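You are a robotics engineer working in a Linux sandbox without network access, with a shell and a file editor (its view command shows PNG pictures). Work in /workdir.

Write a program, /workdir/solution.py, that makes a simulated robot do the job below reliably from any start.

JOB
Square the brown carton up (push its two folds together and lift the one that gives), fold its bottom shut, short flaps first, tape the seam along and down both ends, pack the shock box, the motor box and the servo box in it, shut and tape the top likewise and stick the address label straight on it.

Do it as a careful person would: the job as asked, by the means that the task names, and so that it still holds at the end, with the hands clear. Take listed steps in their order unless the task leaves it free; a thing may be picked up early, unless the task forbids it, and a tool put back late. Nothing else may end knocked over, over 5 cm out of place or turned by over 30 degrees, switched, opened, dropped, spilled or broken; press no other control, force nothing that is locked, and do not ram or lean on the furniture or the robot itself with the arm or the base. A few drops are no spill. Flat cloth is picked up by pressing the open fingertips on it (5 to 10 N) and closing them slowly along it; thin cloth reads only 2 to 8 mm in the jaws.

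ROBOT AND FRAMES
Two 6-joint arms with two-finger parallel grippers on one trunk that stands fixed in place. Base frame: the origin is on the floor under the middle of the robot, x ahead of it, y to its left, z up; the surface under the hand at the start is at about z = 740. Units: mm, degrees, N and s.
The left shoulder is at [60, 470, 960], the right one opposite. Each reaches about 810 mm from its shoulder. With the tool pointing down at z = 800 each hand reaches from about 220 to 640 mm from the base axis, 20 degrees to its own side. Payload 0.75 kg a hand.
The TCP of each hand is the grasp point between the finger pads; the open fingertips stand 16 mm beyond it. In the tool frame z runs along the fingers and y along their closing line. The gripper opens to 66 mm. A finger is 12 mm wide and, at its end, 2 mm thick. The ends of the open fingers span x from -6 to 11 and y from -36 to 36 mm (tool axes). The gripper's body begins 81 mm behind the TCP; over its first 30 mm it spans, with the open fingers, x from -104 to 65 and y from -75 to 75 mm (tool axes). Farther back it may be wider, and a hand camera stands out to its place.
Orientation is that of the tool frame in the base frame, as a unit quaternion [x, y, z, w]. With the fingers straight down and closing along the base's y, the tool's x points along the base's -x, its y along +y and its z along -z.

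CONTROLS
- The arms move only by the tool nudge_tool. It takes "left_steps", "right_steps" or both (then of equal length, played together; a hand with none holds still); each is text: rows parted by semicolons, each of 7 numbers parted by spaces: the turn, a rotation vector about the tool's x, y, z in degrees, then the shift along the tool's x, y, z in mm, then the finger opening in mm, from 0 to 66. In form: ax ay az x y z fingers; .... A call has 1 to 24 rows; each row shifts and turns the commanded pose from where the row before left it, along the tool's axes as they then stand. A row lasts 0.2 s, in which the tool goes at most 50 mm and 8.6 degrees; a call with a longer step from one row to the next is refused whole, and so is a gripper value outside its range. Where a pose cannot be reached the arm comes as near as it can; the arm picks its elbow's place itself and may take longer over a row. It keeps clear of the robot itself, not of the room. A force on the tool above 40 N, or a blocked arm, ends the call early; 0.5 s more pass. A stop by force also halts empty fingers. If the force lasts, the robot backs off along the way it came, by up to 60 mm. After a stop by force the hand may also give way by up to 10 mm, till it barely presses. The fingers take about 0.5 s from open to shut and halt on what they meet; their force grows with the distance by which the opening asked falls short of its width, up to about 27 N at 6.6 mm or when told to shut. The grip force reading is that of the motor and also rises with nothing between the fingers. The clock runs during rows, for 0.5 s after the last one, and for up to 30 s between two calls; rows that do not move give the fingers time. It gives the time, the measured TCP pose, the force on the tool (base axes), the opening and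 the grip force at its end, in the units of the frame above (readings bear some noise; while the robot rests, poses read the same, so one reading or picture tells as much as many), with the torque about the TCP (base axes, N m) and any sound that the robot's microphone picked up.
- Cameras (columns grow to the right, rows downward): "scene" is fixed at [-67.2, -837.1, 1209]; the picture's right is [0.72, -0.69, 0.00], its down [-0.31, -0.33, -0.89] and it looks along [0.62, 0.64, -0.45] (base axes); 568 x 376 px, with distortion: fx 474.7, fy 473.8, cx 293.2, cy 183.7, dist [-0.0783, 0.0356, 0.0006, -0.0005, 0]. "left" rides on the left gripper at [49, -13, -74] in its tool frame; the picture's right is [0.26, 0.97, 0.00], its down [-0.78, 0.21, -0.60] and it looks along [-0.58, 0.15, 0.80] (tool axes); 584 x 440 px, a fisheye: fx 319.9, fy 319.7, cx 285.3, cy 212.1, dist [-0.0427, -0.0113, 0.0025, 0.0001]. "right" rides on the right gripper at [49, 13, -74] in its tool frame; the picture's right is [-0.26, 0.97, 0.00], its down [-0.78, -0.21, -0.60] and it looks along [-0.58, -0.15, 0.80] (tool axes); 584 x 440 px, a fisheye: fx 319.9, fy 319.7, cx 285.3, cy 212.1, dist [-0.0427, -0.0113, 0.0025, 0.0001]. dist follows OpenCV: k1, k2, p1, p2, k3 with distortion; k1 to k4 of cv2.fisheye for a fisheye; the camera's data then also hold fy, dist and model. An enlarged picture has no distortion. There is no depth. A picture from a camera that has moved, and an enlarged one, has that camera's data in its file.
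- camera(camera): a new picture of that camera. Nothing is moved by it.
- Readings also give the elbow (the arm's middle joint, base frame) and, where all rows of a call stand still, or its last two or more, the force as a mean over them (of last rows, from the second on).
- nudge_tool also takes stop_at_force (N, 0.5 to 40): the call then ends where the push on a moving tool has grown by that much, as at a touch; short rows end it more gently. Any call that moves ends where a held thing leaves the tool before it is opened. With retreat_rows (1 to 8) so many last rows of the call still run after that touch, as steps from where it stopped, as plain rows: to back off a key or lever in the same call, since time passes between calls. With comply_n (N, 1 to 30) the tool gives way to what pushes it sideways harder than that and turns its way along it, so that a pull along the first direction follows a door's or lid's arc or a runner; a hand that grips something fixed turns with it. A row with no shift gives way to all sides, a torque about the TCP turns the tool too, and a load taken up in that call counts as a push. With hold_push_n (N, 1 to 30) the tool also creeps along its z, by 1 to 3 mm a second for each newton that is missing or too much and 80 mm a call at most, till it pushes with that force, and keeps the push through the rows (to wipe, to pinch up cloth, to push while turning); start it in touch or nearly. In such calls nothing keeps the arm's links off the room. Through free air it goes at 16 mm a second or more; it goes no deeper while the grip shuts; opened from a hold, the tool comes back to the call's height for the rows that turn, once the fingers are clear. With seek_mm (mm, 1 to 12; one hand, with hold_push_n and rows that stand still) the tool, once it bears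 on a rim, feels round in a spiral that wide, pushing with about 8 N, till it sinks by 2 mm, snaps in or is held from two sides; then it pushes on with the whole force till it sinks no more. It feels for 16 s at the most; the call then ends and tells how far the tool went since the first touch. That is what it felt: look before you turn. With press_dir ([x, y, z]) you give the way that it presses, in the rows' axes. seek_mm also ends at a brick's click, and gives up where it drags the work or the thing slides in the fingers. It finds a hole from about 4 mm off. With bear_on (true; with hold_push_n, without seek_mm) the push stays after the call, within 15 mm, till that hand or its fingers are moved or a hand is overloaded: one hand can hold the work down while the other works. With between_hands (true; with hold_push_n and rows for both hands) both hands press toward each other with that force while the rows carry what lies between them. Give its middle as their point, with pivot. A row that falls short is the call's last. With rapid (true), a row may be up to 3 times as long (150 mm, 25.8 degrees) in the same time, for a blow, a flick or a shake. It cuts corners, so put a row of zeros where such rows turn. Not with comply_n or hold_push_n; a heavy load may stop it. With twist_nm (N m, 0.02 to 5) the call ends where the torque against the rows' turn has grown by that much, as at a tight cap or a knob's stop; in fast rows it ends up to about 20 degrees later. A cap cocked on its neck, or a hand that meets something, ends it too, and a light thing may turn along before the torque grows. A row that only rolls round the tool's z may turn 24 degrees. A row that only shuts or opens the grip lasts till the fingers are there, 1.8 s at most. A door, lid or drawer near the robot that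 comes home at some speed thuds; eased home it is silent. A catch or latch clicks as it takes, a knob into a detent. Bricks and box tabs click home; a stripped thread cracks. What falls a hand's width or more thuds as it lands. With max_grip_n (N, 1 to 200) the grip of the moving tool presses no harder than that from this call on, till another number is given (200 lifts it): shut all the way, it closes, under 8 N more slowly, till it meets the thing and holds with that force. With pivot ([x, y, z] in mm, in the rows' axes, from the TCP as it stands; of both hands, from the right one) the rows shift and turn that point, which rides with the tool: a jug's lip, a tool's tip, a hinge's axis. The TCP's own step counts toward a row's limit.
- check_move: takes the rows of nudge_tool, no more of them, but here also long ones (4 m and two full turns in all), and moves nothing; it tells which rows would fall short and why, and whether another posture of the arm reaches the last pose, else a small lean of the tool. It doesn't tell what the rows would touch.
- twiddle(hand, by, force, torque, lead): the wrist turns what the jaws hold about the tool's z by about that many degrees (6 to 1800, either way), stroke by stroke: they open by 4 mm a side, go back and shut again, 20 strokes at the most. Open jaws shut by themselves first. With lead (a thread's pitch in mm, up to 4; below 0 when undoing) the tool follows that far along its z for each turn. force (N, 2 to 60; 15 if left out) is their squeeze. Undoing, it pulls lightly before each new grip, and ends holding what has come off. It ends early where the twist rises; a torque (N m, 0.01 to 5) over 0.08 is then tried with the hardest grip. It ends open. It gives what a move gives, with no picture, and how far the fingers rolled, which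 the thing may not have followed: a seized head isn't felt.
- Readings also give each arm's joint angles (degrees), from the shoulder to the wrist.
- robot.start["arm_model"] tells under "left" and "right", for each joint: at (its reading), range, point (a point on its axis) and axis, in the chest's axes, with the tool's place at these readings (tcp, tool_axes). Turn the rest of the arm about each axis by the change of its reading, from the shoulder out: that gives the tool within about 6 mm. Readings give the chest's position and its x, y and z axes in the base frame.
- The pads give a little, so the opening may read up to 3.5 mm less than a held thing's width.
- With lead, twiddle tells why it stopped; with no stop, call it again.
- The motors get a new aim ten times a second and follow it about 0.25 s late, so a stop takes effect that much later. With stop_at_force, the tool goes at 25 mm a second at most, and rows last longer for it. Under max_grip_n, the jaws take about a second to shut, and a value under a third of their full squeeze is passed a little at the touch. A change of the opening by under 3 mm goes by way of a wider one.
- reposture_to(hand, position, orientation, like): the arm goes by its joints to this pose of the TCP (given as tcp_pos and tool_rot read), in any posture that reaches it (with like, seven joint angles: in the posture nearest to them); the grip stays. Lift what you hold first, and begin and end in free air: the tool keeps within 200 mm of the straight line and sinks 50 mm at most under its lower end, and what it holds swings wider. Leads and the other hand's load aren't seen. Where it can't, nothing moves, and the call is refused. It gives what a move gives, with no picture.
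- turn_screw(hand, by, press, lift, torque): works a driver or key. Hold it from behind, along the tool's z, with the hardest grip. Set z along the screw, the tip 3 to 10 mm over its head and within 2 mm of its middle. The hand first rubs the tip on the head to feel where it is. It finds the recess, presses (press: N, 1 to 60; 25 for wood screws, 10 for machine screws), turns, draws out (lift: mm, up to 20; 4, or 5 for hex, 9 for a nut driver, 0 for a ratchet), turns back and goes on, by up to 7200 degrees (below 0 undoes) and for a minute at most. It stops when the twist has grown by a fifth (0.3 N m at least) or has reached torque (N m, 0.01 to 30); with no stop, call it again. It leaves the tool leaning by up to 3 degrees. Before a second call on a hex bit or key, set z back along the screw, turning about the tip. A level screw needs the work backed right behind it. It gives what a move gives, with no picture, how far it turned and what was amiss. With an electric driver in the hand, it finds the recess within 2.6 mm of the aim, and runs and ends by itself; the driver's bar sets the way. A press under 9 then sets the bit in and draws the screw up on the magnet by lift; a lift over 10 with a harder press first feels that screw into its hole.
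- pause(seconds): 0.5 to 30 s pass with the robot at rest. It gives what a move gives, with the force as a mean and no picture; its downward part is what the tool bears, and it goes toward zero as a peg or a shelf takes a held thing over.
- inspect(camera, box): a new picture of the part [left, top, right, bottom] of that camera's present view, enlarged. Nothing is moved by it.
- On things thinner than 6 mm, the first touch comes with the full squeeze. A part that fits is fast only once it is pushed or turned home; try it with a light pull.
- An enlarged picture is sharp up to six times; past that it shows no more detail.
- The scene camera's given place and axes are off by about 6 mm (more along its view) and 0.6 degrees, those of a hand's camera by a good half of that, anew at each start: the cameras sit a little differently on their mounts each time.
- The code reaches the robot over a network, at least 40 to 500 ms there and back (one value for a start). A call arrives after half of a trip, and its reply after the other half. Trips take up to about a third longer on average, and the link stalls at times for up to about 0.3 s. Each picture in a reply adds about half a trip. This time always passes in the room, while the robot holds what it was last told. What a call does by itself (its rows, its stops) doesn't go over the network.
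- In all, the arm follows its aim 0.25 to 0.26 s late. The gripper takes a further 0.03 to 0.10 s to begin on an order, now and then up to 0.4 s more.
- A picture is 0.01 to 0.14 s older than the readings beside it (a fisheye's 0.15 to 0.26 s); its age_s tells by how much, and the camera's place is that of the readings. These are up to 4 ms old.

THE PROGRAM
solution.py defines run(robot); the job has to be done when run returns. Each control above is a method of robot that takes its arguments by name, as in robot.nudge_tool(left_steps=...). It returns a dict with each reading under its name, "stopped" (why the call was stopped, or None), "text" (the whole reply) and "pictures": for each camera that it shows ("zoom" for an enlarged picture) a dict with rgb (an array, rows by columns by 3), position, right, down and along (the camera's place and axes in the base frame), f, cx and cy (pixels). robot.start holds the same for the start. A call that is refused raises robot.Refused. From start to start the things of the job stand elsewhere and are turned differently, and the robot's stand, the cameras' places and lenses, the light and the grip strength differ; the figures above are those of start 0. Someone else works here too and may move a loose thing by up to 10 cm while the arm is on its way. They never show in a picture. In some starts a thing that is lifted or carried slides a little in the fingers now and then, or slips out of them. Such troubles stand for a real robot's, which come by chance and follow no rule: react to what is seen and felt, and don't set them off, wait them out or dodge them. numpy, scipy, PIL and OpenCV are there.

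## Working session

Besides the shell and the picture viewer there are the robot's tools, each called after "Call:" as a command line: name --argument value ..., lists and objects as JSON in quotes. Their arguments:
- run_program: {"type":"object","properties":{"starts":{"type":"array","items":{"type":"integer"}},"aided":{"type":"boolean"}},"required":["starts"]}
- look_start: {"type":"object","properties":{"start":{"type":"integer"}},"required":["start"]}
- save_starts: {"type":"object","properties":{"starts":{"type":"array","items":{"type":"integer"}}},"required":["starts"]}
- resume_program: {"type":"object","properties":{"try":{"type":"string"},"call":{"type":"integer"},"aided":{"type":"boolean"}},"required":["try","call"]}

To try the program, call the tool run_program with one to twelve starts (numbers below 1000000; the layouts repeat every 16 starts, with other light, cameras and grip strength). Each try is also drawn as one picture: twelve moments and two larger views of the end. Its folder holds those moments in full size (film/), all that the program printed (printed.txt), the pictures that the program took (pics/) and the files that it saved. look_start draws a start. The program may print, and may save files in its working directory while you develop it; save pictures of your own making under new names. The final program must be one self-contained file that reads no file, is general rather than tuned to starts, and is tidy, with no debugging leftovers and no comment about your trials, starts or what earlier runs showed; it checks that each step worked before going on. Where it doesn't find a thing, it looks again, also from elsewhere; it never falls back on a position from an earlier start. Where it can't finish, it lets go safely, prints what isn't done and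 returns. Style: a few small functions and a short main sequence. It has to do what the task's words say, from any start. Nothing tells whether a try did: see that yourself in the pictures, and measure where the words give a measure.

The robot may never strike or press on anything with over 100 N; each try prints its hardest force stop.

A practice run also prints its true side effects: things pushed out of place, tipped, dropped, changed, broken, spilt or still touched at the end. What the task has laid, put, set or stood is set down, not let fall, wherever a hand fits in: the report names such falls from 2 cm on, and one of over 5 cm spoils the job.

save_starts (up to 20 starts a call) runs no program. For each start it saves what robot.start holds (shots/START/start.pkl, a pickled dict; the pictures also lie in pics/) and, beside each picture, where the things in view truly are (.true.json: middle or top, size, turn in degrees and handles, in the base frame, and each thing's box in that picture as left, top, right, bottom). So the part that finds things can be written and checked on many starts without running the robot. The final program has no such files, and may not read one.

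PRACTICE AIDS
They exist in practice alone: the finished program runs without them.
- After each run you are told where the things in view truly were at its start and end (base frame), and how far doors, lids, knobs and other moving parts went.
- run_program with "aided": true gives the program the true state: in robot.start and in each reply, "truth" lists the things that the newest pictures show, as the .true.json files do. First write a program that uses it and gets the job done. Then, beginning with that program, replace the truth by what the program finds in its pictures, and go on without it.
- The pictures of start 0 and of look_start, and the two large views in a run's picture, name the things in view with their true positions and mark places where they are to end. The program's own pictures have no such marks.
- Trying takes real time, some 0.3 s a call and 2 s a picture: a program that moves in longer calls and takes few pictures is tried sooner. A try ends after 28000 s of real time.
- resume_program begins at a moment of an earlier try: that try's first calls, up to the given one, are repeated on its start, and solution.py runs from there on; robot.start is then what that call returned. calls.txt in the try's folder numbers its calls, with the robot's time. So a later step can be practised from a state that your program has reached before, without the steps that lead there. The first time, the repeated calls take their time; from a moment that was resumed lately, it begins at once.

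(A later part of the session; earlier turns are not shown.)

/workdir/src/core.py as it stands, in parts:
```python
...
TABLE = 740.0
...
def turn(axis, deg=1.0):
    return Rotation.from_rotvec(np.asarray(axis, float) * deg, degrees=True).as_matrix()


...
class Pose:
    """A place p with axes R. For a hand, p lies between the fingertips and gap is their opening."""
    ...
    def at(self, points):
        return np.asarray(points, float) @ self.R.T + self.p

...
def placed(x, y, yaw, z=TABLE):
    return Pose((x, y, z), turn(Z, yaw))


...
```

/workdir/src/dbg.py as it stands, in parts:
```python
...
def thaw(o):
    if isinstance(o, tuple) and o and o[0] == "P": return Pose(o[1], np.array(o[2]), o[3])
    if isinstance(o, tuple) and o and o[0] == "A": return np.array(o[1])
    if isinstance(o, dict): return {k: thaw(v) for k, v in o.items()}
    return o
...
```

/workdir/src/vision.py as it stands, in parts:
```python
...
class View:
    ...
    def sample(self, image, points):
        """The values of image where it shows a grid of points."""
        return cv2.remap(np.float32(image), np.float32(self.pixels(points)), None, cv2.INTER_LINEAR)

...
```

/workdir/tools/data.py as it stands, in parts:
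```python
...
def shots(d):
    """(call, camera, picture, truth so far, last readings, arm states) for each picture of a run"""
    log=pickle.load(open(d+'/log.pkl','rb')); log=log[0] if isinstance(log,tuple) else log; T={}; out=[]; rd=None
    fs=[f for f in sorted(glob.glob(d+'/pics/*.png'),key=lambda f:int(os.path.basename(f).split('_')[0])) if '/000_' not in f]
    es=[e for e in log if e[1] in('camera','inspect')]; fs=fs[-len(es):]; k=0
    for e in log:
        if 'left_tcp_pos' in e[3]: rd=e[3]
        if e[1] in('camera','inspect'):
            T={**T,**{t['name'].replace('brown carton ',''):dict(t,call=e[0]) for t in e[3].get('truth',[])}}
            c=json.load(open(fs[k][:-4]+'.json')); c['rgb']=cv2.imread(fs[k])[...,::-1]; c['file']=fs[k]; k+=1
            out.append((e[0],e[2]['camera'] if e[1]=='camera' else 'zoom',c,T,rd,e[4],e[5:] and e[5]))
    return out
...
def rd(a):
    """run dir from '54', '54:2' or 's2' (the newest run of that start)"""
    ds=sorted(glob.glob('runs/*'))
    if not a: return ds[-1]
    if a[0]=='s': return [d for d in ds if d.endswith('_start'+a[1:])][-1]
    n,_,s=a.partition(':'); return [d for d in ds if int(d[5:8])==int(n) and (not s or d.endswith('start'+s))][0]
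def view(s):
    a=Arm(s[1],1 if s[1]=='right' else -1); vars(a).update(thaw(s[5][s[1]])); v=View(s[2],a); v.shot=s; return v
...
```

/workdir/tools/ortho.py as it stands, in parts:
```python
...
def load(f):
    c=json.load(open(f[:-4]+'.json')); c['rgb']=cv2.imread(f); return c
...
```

View /workdir/tmp/m1.jpg

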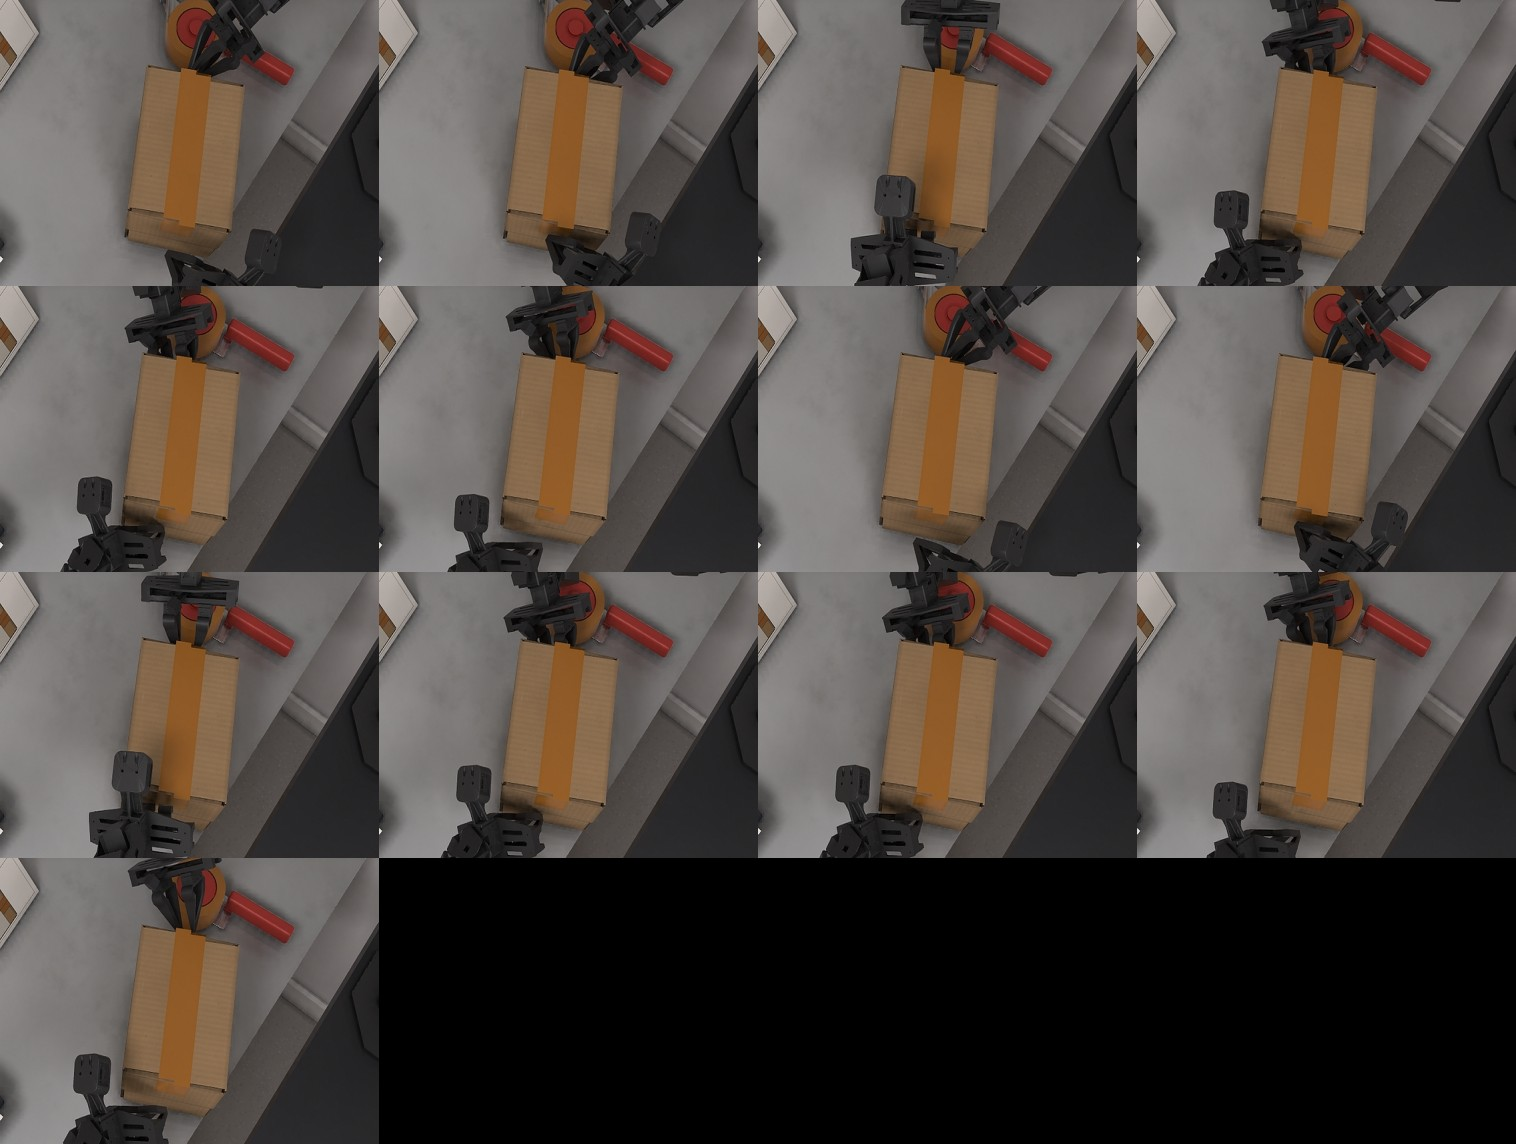

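View /workdir/tmp/m.jpg

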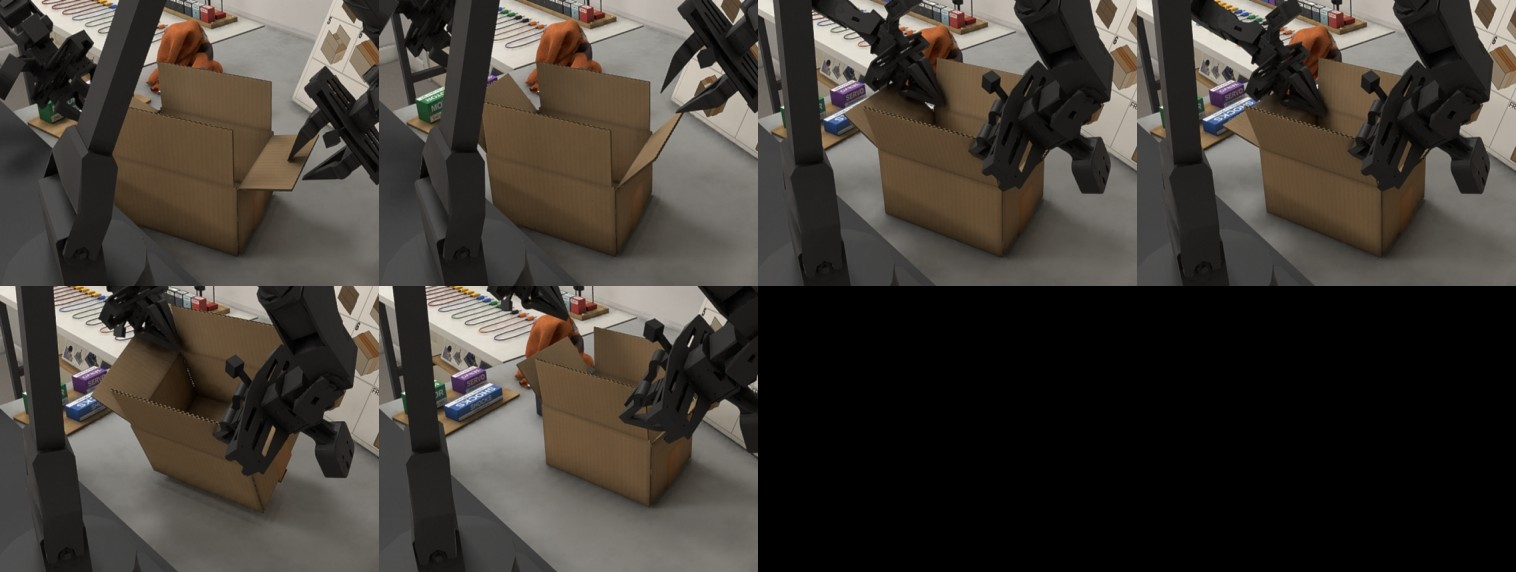

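```bash
cd /workdir && cat > tools/tp.py <<'E'
import sys; sys.path.insert(0,'tools')
from data import *
ims=[]
for r,calls in (('61:0',(174,208)),('61:3',(173,207)),('61:9',(172,)),('61:15',(177,)),('56:2',(249,))):
    d=rd(r); notes=pickle.load(open(d+'/log.pkl','rb'))[1]; S=shots(d)
    for c in calls:
        n=[x for x in notes if x[0]==c and x[1]=='fit'][0][3][0]
        for s in S:
            if s[0] in(c-1,c) and s[1] in('left','right'):
                v=view(s); C=placed(*n[:3],thaw(s[5]['g'])['carton'].p[2]); E=C@Pose(R=turn(Z,180*(s[1]=='left')))@Pose(-104*X)
                H=C.p[2]-TABLE
                g=np.stack(np.meshgrid([-5],np.arange(90,-90,-1.),np.arange(185-H,-H-5,-1.),indexing='ij'),-1)[0].transpose(1,0,2)
                t=np.stack(np.meshgrid(np.arange(215,-5,-2.),np.arange(90,-90,-1.),[8],indexing='ij'),-1)[:,:,0]
                g=np.vstack([t,g])
                a=v.sample(v.rgb,E.at(g))[...,::-1]; b=v.sample(v.strength,E.at(g))
                im=np.vstack([np.uint8(a),cv2.applyColorMap(np.uint8(np.clip(b*180,0,255)),cv2.COLORMAP_JET)]); im=np.ascontiguousarray(im)
                cv2.putText(im,f'{r} {c} {s[1][0]}',(2,12),0,.45,(0,255,255)); ims.append(im)
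cv2.imwrite('tmp/m.jpg',np.vstack([np.hstack(ims[:7]),np.hstack(ims[7:])]))
E
python3 tools/tp.py
```

```text
(no output)
```

View /workdir/tmp/m.jpg

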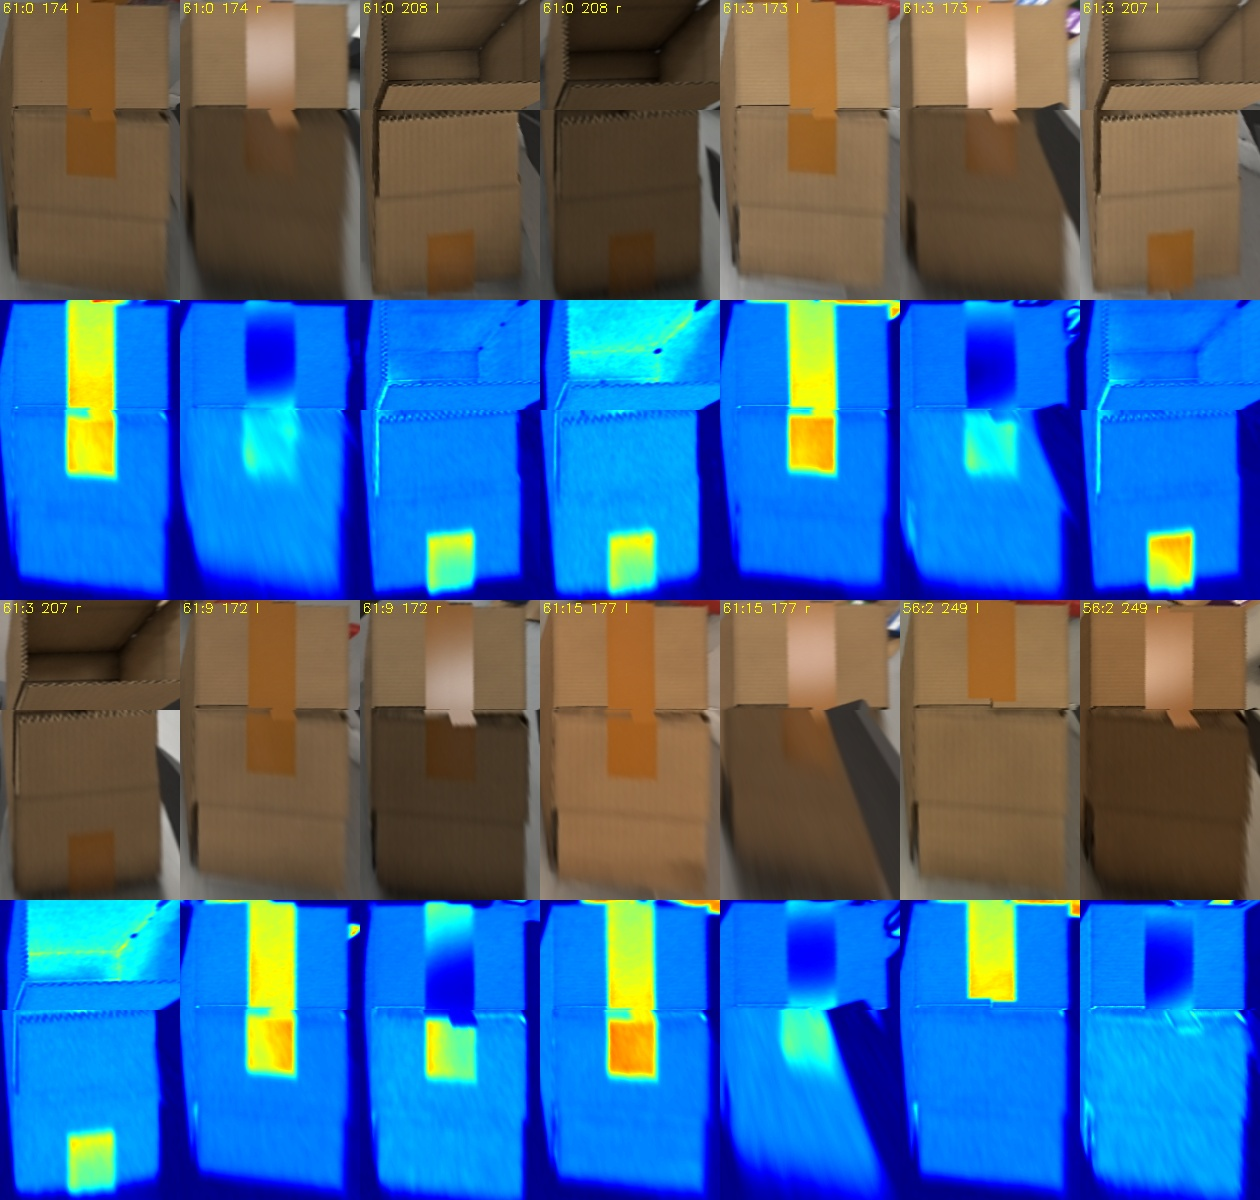

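```bash
cd /workdir && ls && wc -l src/*.py && cat src/core.py
```

```text
pics
runs
shots
solution.py
src
start0
tmp
tools
   309 src/core.py
    67 src/dbg.py
     6 src/e1.py
    31 src/e1_025.py
    39 src/e1_026.py
    14 src/e1_027.py
    22 src/e1_031.py
    30 src/e1_033.py
    16 src/e1_034.py
    25 src/e1_037.py
    29 src/e1_038.py
    26 src/e1_039.py
    19 src/e1_041.py
    19 src/e1_042.py
    18 src/e1_043.py
    69 src/e1_044.py
    69 src/e1_046.py
    66 src/e1_047.py
    58 src/e1_048.py
    67 src/e1_050.py
     4 src/e2.py
    25 src/e_sq.py
   581 src/job.py
   167 src/lib0.py
   255 src/vision.py
    78 src/vision_0.py
  2109 total
import contextlib
import functools

import cv2
import numpy as np
from scipy.optimize import least_squares
from scipy.spatial.transform import Rotation

X, Y, Z = np.eye(3)
TABLE = 740.0


class Failed(Exception):
    """A step of the job could not be done."""


def require(condition, complaint):
    if not condition:
        raise Failed(complaint)


# ---------------------------------------------------------------- geometry

def sin(deg):
    return np.sin(np.radians(deg))


def cos(deg):
    return np.cos(np.radians(deg))


def unit(v):
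    return np.asarray(v, float) / np.linalg.norm(v)


def heading(v):
    return np.degrees(np.arctan2(v[1], v[0]))


def wrap(deg, period=360):
    return (deg + period / 2) % period - period / 2


def turn(axis, deg=1.0):
    return Rotation.from_rotvec(np.asarray(axis, float) * deg, degrees=True).as_matrix()


def rotvec(R):
    return Rotation.from_matrix(R).as_rotvec(degrees=True)


def axes(z, x):
    """The orientation with its z along z and its x as near to x as can be."""
    z = unit(z)
    y = unit(np.cross(z, x))
    return np.column_stack([np.cross(y, z), y, z])


def pointing(azimuth, tilt=0.0, roll=0.0):
    """Fingers raised by tilt from straight down toward azimuth; without roll the camera is below."""
    return turn(Z, azimuth) @ turn(Y, 180 - tilt) @ turn(Z, roll)


class Pose:
    """A place p with axes R. For a hand, p lies between the fingertips and gap is their opening."""

    def __init__(self, p=(0, 0, 0), R=np.eye(3), gap=None):
        self.p, self.R, self.gap = np.array(p, float), R, gap

    def __matmul__(self, other):
        return Pose(self.at(other.p), self.R @ other.R, other.gap)

    def __add__(self, shift):
        return Pose(self.p + shift, self.R, self.gap)

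    def at(self, points):
        return np.asarray(points, float) @ self.R.T + self.p

    def inverse(self):
        return Pose(-self.p @ self.R, self.R.T)

    def opened(self, gap):
        return Pose(self.p, self.R, gap)

    def toward(self, other, part):
        R = self.R @ turn(rotvec(self.R.T @ other.R), part)
        return Pose(self.p + (other.p - self.p) * part, R, other.gap)

    def rows_to(self, other, speed, spin):
        return max(np.linalg.norm(other.p - self.p) / speed, np.linalg.norm(rotvec(self.R.T @ other.R)) / spin)

    @property
    def yaw(self):
        return heading(self.R[:, 0])


def placed(x, y, yaw, z=TABLE):
    return Pose((x, y, z), turn(Z, yaw))


# ---------------------------------------------------------------- arms

class Arm:
    """One arm's kinematics, and the commands that make up for its soft joints."""

    UPPER, FORE, HAND = np.array([59.55, 0, 300]), 300.0, np.array([3, 0, 216.0])
    TIP = np.array([3, 0, 16.0])
    FLANGE = np.column_stack([-Z, Y, X])
    LIMITS = np.array([[-175, -104, 30, -165, -105, -175], [175, 70, 178, 165, 126, 175]])
    STIFFNESS = np.array([1.1, 6.0, 4.0, 1.2, 1.1, 0.2])    # N m per degree

    def __init__(self, name, side):
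        self.name = name
        self.shoulder = np.array([60, -470 * side, 960.0])
        self.signs = np.array([side, 1, 1, side, 1, side])
        self.drag = np.zeros(6)
        self.push = np.zeros(3)
        self.point = np.zeros(3)    # where the push acts, in the hand's axes
        self.offsets = np.zeros(6)    # true joint angles less their readings
        self.mount = Pose()    # where the camera truly sits, seen from where it is said to
        self.goal = self.sent = self.tcp = self.pose = self.joints = self.angles = self.force = None

    def forward(self, joints):
        q = joints * self.signs
        upper = turn(Z, q[0]) @ turn(Y, q[1])
        fore = upper @ turn(Y, q[2] - 90)
        R = fore @ Rotation.from_euler("XYX", q[3:], degrees=True).as_matrix() @ self.FLANGE
        return Pose(self.shoulder + upper @ self.UPPER + fore[:, 0] * self.FORE + R @ self.HAND, R)

    def correction(self, angles):
        """Takes a pose on the hand from where it is read, at these joint readings, to where it is."""
        return self.forward(angles + self.offsets) @ self.forward(angles).inverse()

    def wrist(self, pose):
        return pose.at(-self.HAND) - self.shoulder

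    def stretch(self, pose):
        return np.linalg.norm(self.wrist(pose))

    def postures(self, pose):
        """The two sets of joint angles that reach pose."""
        w, upper = self.wrist(pose), np.linalg.norm(self.UPPER)
        d = min(np.linalg.norm(w), upper + self.FORE - 0.01)
        bend = np.degrees(np.arccos((d * d - upper ** 2 - self.FORE ** 2) / (2 * upper * self.FORE)))
        rise = np.degrees(np.arcsin(unit(w)[2]) + np.arcsin(self.FORE * sin(bend) / d))
        crook = np.degrees(np.arcsin(self.UPPER[0] / upper))
        arm = [heading(w), 90 - rise - crook, bend + crook]
        fore = turn(Z, arm[0]) @ turn(Y, bend - rise)
        a, b, c = Rotation.from_matrix(fore.T @ pose.R @ self.FLANGE.T).as_euler("XYX", degrees=True)
        return [np.r_[arm, a, b, c] * self.signs, np.r_[arm, wrap(a + 180), -b, wrap(c + 180)] * self.signs]

    def follow(self, pose, joints):
        """The joint angles for pose that continue from joints."""
        return min((joints + wrap(q - joints) for q in self.postures(pose)), key=lambda q: abs(q - joints).max())

    def margin(self, joints):
        low, high = self.LIMITS + self.offsets
        return min((joints - low).min(), (high - joints).min())

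    def room(self, path, joints):
        """How far the joints stay from their ends along path, starting from joints."""
        least = self.margin(joints)
        for a, b in zip(path, path[1:]):
            for part in (0.25, 0.5, 0.75, 1):
                joints = self.follow(a.toward(b, part), joints)
                least = min(least, self.margin(joints))
        return least

    def ease(self, path):
        """How many degrees path stays from the joints' ends and from a straight wrist."""
        bent = min(self.postures(pose)[0][4] for pose in path)
        folded = min(map(self.stretch, path)) / 5 - 27
        return min(bent / 2 + 4, folded, max(self.room(path, q) for q in self.postures(path[0])))

    def way_to(self, path):
        """Poses that lead to path[0] by turning the joints evenly, without the hand dipping on the way."""
        start = self.joints
        end = max(self.postures(path[0]), key=lambda q: min(self.room(path, q), 4))
        count = 1 + int(max(abs(end - start).max() / 7, np.linalg.norm(path[0].p - self.goal.p) / 33))
        way = []
        for part in np.arange(1, count) / count:
            q = start + (end - start) * part
            for _ in range(3):
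                pose = self.forward(q)
                dip = self.goal.toward(path[0], part).p[2] - pose.p[2]
                q[:3] = self.postures(pose + Z * max(dip, 0) * 0.7)[0][:3]
            way.append(self.forward(q).opened(path[0].gap))
        return way + [path[0]]

    def command(self, pose, push):
        """What to send so that the hand comes to pose against sag and friction, pushing with push."""
        q = self.follow(pose, self.joints)
        self.drag = np.clip(self.drag + (q - self.joints) / 0.2, -1, 1)
        self.joints, self.goal, self.push = q, pose, push
        out = np.hypot(*self.wrist(pose)[:2]) / 400
        friction = np.array([0.15, 0.2 + 0.42 * out, 0.3, 0.18, 0.22, 0.05])
        sag = np.array([0, 0.25 + 0.67 * out, 0.35, 0, 0, 0])
        if push.any():
            here = self.forward(q).at(self.point)
            levers = np.array([self.forward(q + d).at(self.point) - here for d in np.eye(6) * np.degrees(0.001)])
            q = q + levers @ push / self.STIFFNESS
        q = q + friction * self.drag - sag - self.offsets
        beyond = max(q[1] + 0.5 - self.LIMITS[1, 1], 0)    # the elbow does what the shoulder cannot
        return self.forward(q + beyond * np.array([0, -1, 1.7, 0, 0, 0])).opened(pose.gap)

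    def row(self, pose, push):
        """One row of nudge_tool."""
        to = self.command(pose, push) @ Pose(-self.TIP)
        to = self.sent.toward(to, 1 / max(1, self.sent.rows_to(to, 49.5, 8.5)))
        step, self.sent = self.sent.inverse() @ to, to
        return " ".join(f"{v:.4f}" for v in (*rotvec(step.R), *step.p, pose.gap))

    def read(self, reply):
        self.tcp = Pose(reply[self.name + "_tcp_pos"], Rotation.from_quat(reply[self.name + "_tool_rot"]).as_matrix())
        self.angles = np.delete(reply[self.name + "_joint angles"], 2)
        self.pose = self.correction(self.angles) @ self.tcp @ Pose(self.TIP, gap=reply[self.name + "_grip_width"])
        self.force = np.array(reply[self.name + "_force"])
        self.joints = self.follow(self.goal or self.pose, self.angles + self.offsets)

    def rest(self, gap):
        """Take the measured pose as the commanded one, as the robot does after a stop."""
        self.goal, self.sent = self.pose.opened(gap), self.tcp
        self.joints, self.push = self.follow(self.pose, self.angles + self.offsets), np.zeros(3)


class Rig:
    """Moves the two arms along paths of fingertip poses."""

    def __init__(self, robot):
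        self.robot, self.sounds = robot, ""
        self.arms = self.left, self.right = Arm("left", -1), Arm("right", 1)
        self.wait(0.5)
        for arm in self.arms:
            arm.rest(min(arm.pose.gap, 66))
            self.agree(arm)

    def read(self, reply):
        self.reply = reply
        self.sounds += "".join(line.partition("heard:")[2] for line in reply["text"].splitlines())
        for arm in self.arms:
            arm.read(reply)

    def wait(self, seconds):
        self.read(self.robot.pause(seconds=seconds))

    def agree(self, arm):
        """Make the robot's commanded pose the one that further rows are reckoned from."""
        with contextlib.suppress(self.robot.Refused):
            self.robot.reposture_to(hand=arm.name, position=arm.sent.p.tolist(), like=np.insert(arm.angles, 2, 0).tolist(),
                                    orientation=Rotation.from_matrix(arm.sent.R).as_quat().tolist())

    def move(self, paths, speed=30, spin=7, push=None, build=3, **options):
        """Play the arms' paths together and build up each arm's push, at so many mm, degrees and newtons a row."""
        paths = {arm: path if isinstance(path, list) else [path] for arm, path in paths.items()}
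        steps = [{arm: arm.goal for arm in paths}]
        for k in range(max(map(len, paths.values()))):
            here = steps[-1]
            there = {arm: path[min(k, len(path) - 1)] for arm, path in paths.items()}
            there = {arm: to.opened(here[arm].gap) if to.gap is None else to for arm, to in there.items()}
            count = 1 + int(max(here[arm].rows_to(there[arm], speed, spin) for arm in paths))
            steps += [{arm: here[arm].toward(there[arm], (i + 1) / count) for arm in paths} for i in range(count)]
        for first in range(1, len(steps), 24):
            rows = {arm: [] for arm in paths}
            for k, step in enumerate(steps[first:first + 24], first):
                for arm in paths:
                    change = (push or {}).get(arm, 0) - arm.push
                    change *= min(1, max(build / (np.linalg.norm(change) + 1e-9), 1 / (len(steps) - k)))
                    rows[arm].append(arm.row(step[arm], arm.push + change))
            self.read(self.robot.nudge_tool(**{arm.name + "_steps": ";".join(rows[arm]) for arm in paths}, **options))
            self.check_reply(paths)

    def check_reply(self, moved):
        """After a stop both arms go slack: an arm that was only holding something down takes its push up again."""
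        why = self.reply["stopped"]
        if why:
            holding = [(arm, arm.goal, arm.push) for arm in self.arms if arm not in moved and arm.push.any()]
            for arm in self.arms:
                arm.rest(arm.goal.gap)
            for arm, goal, push in holding:
                self.move({arm: [goal] * 3}, push={arm: push})
            raise Failed(why)
        if "out of reach" in self.reply["text"]:
            for arm in moved:
                arm.rest(arm.goal.gap)
                arm.row(arm.goal, arm.push)
                self.agree(arm)
            raise Failed("a hand cannot reach its place")

    def travel(self, paths, speed=38, spin=7.5, push=None):
        """Bring each arm to the first pose of its path, in the posture from which the rest is easiest."""
        self.move({arm: arm.way_to(path) for arm, path in paths.items()}, speed, spin, push)

    def grip(self, arm, gap, **options):
        self.move({arm: [arm.goal.opened(gap)] * 2}, push={arm: arm.push}, **options)

    def set_down(self, arm, lowest, step=6):
        """Lower the hand till it lags behind or bears on something."""
        def lag():
            return arm.pose.p[2] - arm.goal.p[2] + arm.force[2] / 4

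        lags = [lag() + 3]
        while lags[-1] < min(lags) + 4.5 and arm.goal.p[2] > lowest:
            self.move({arm: [arm.goal + Z * -step] * 3}, push={arm: arm.push})
            lags.append(lag())

    def check_hold(self, arm, least, most, thing):
        require(least < arm.pose.gap < most, f"the {arm.name} hand does not hold the {thing}")
```

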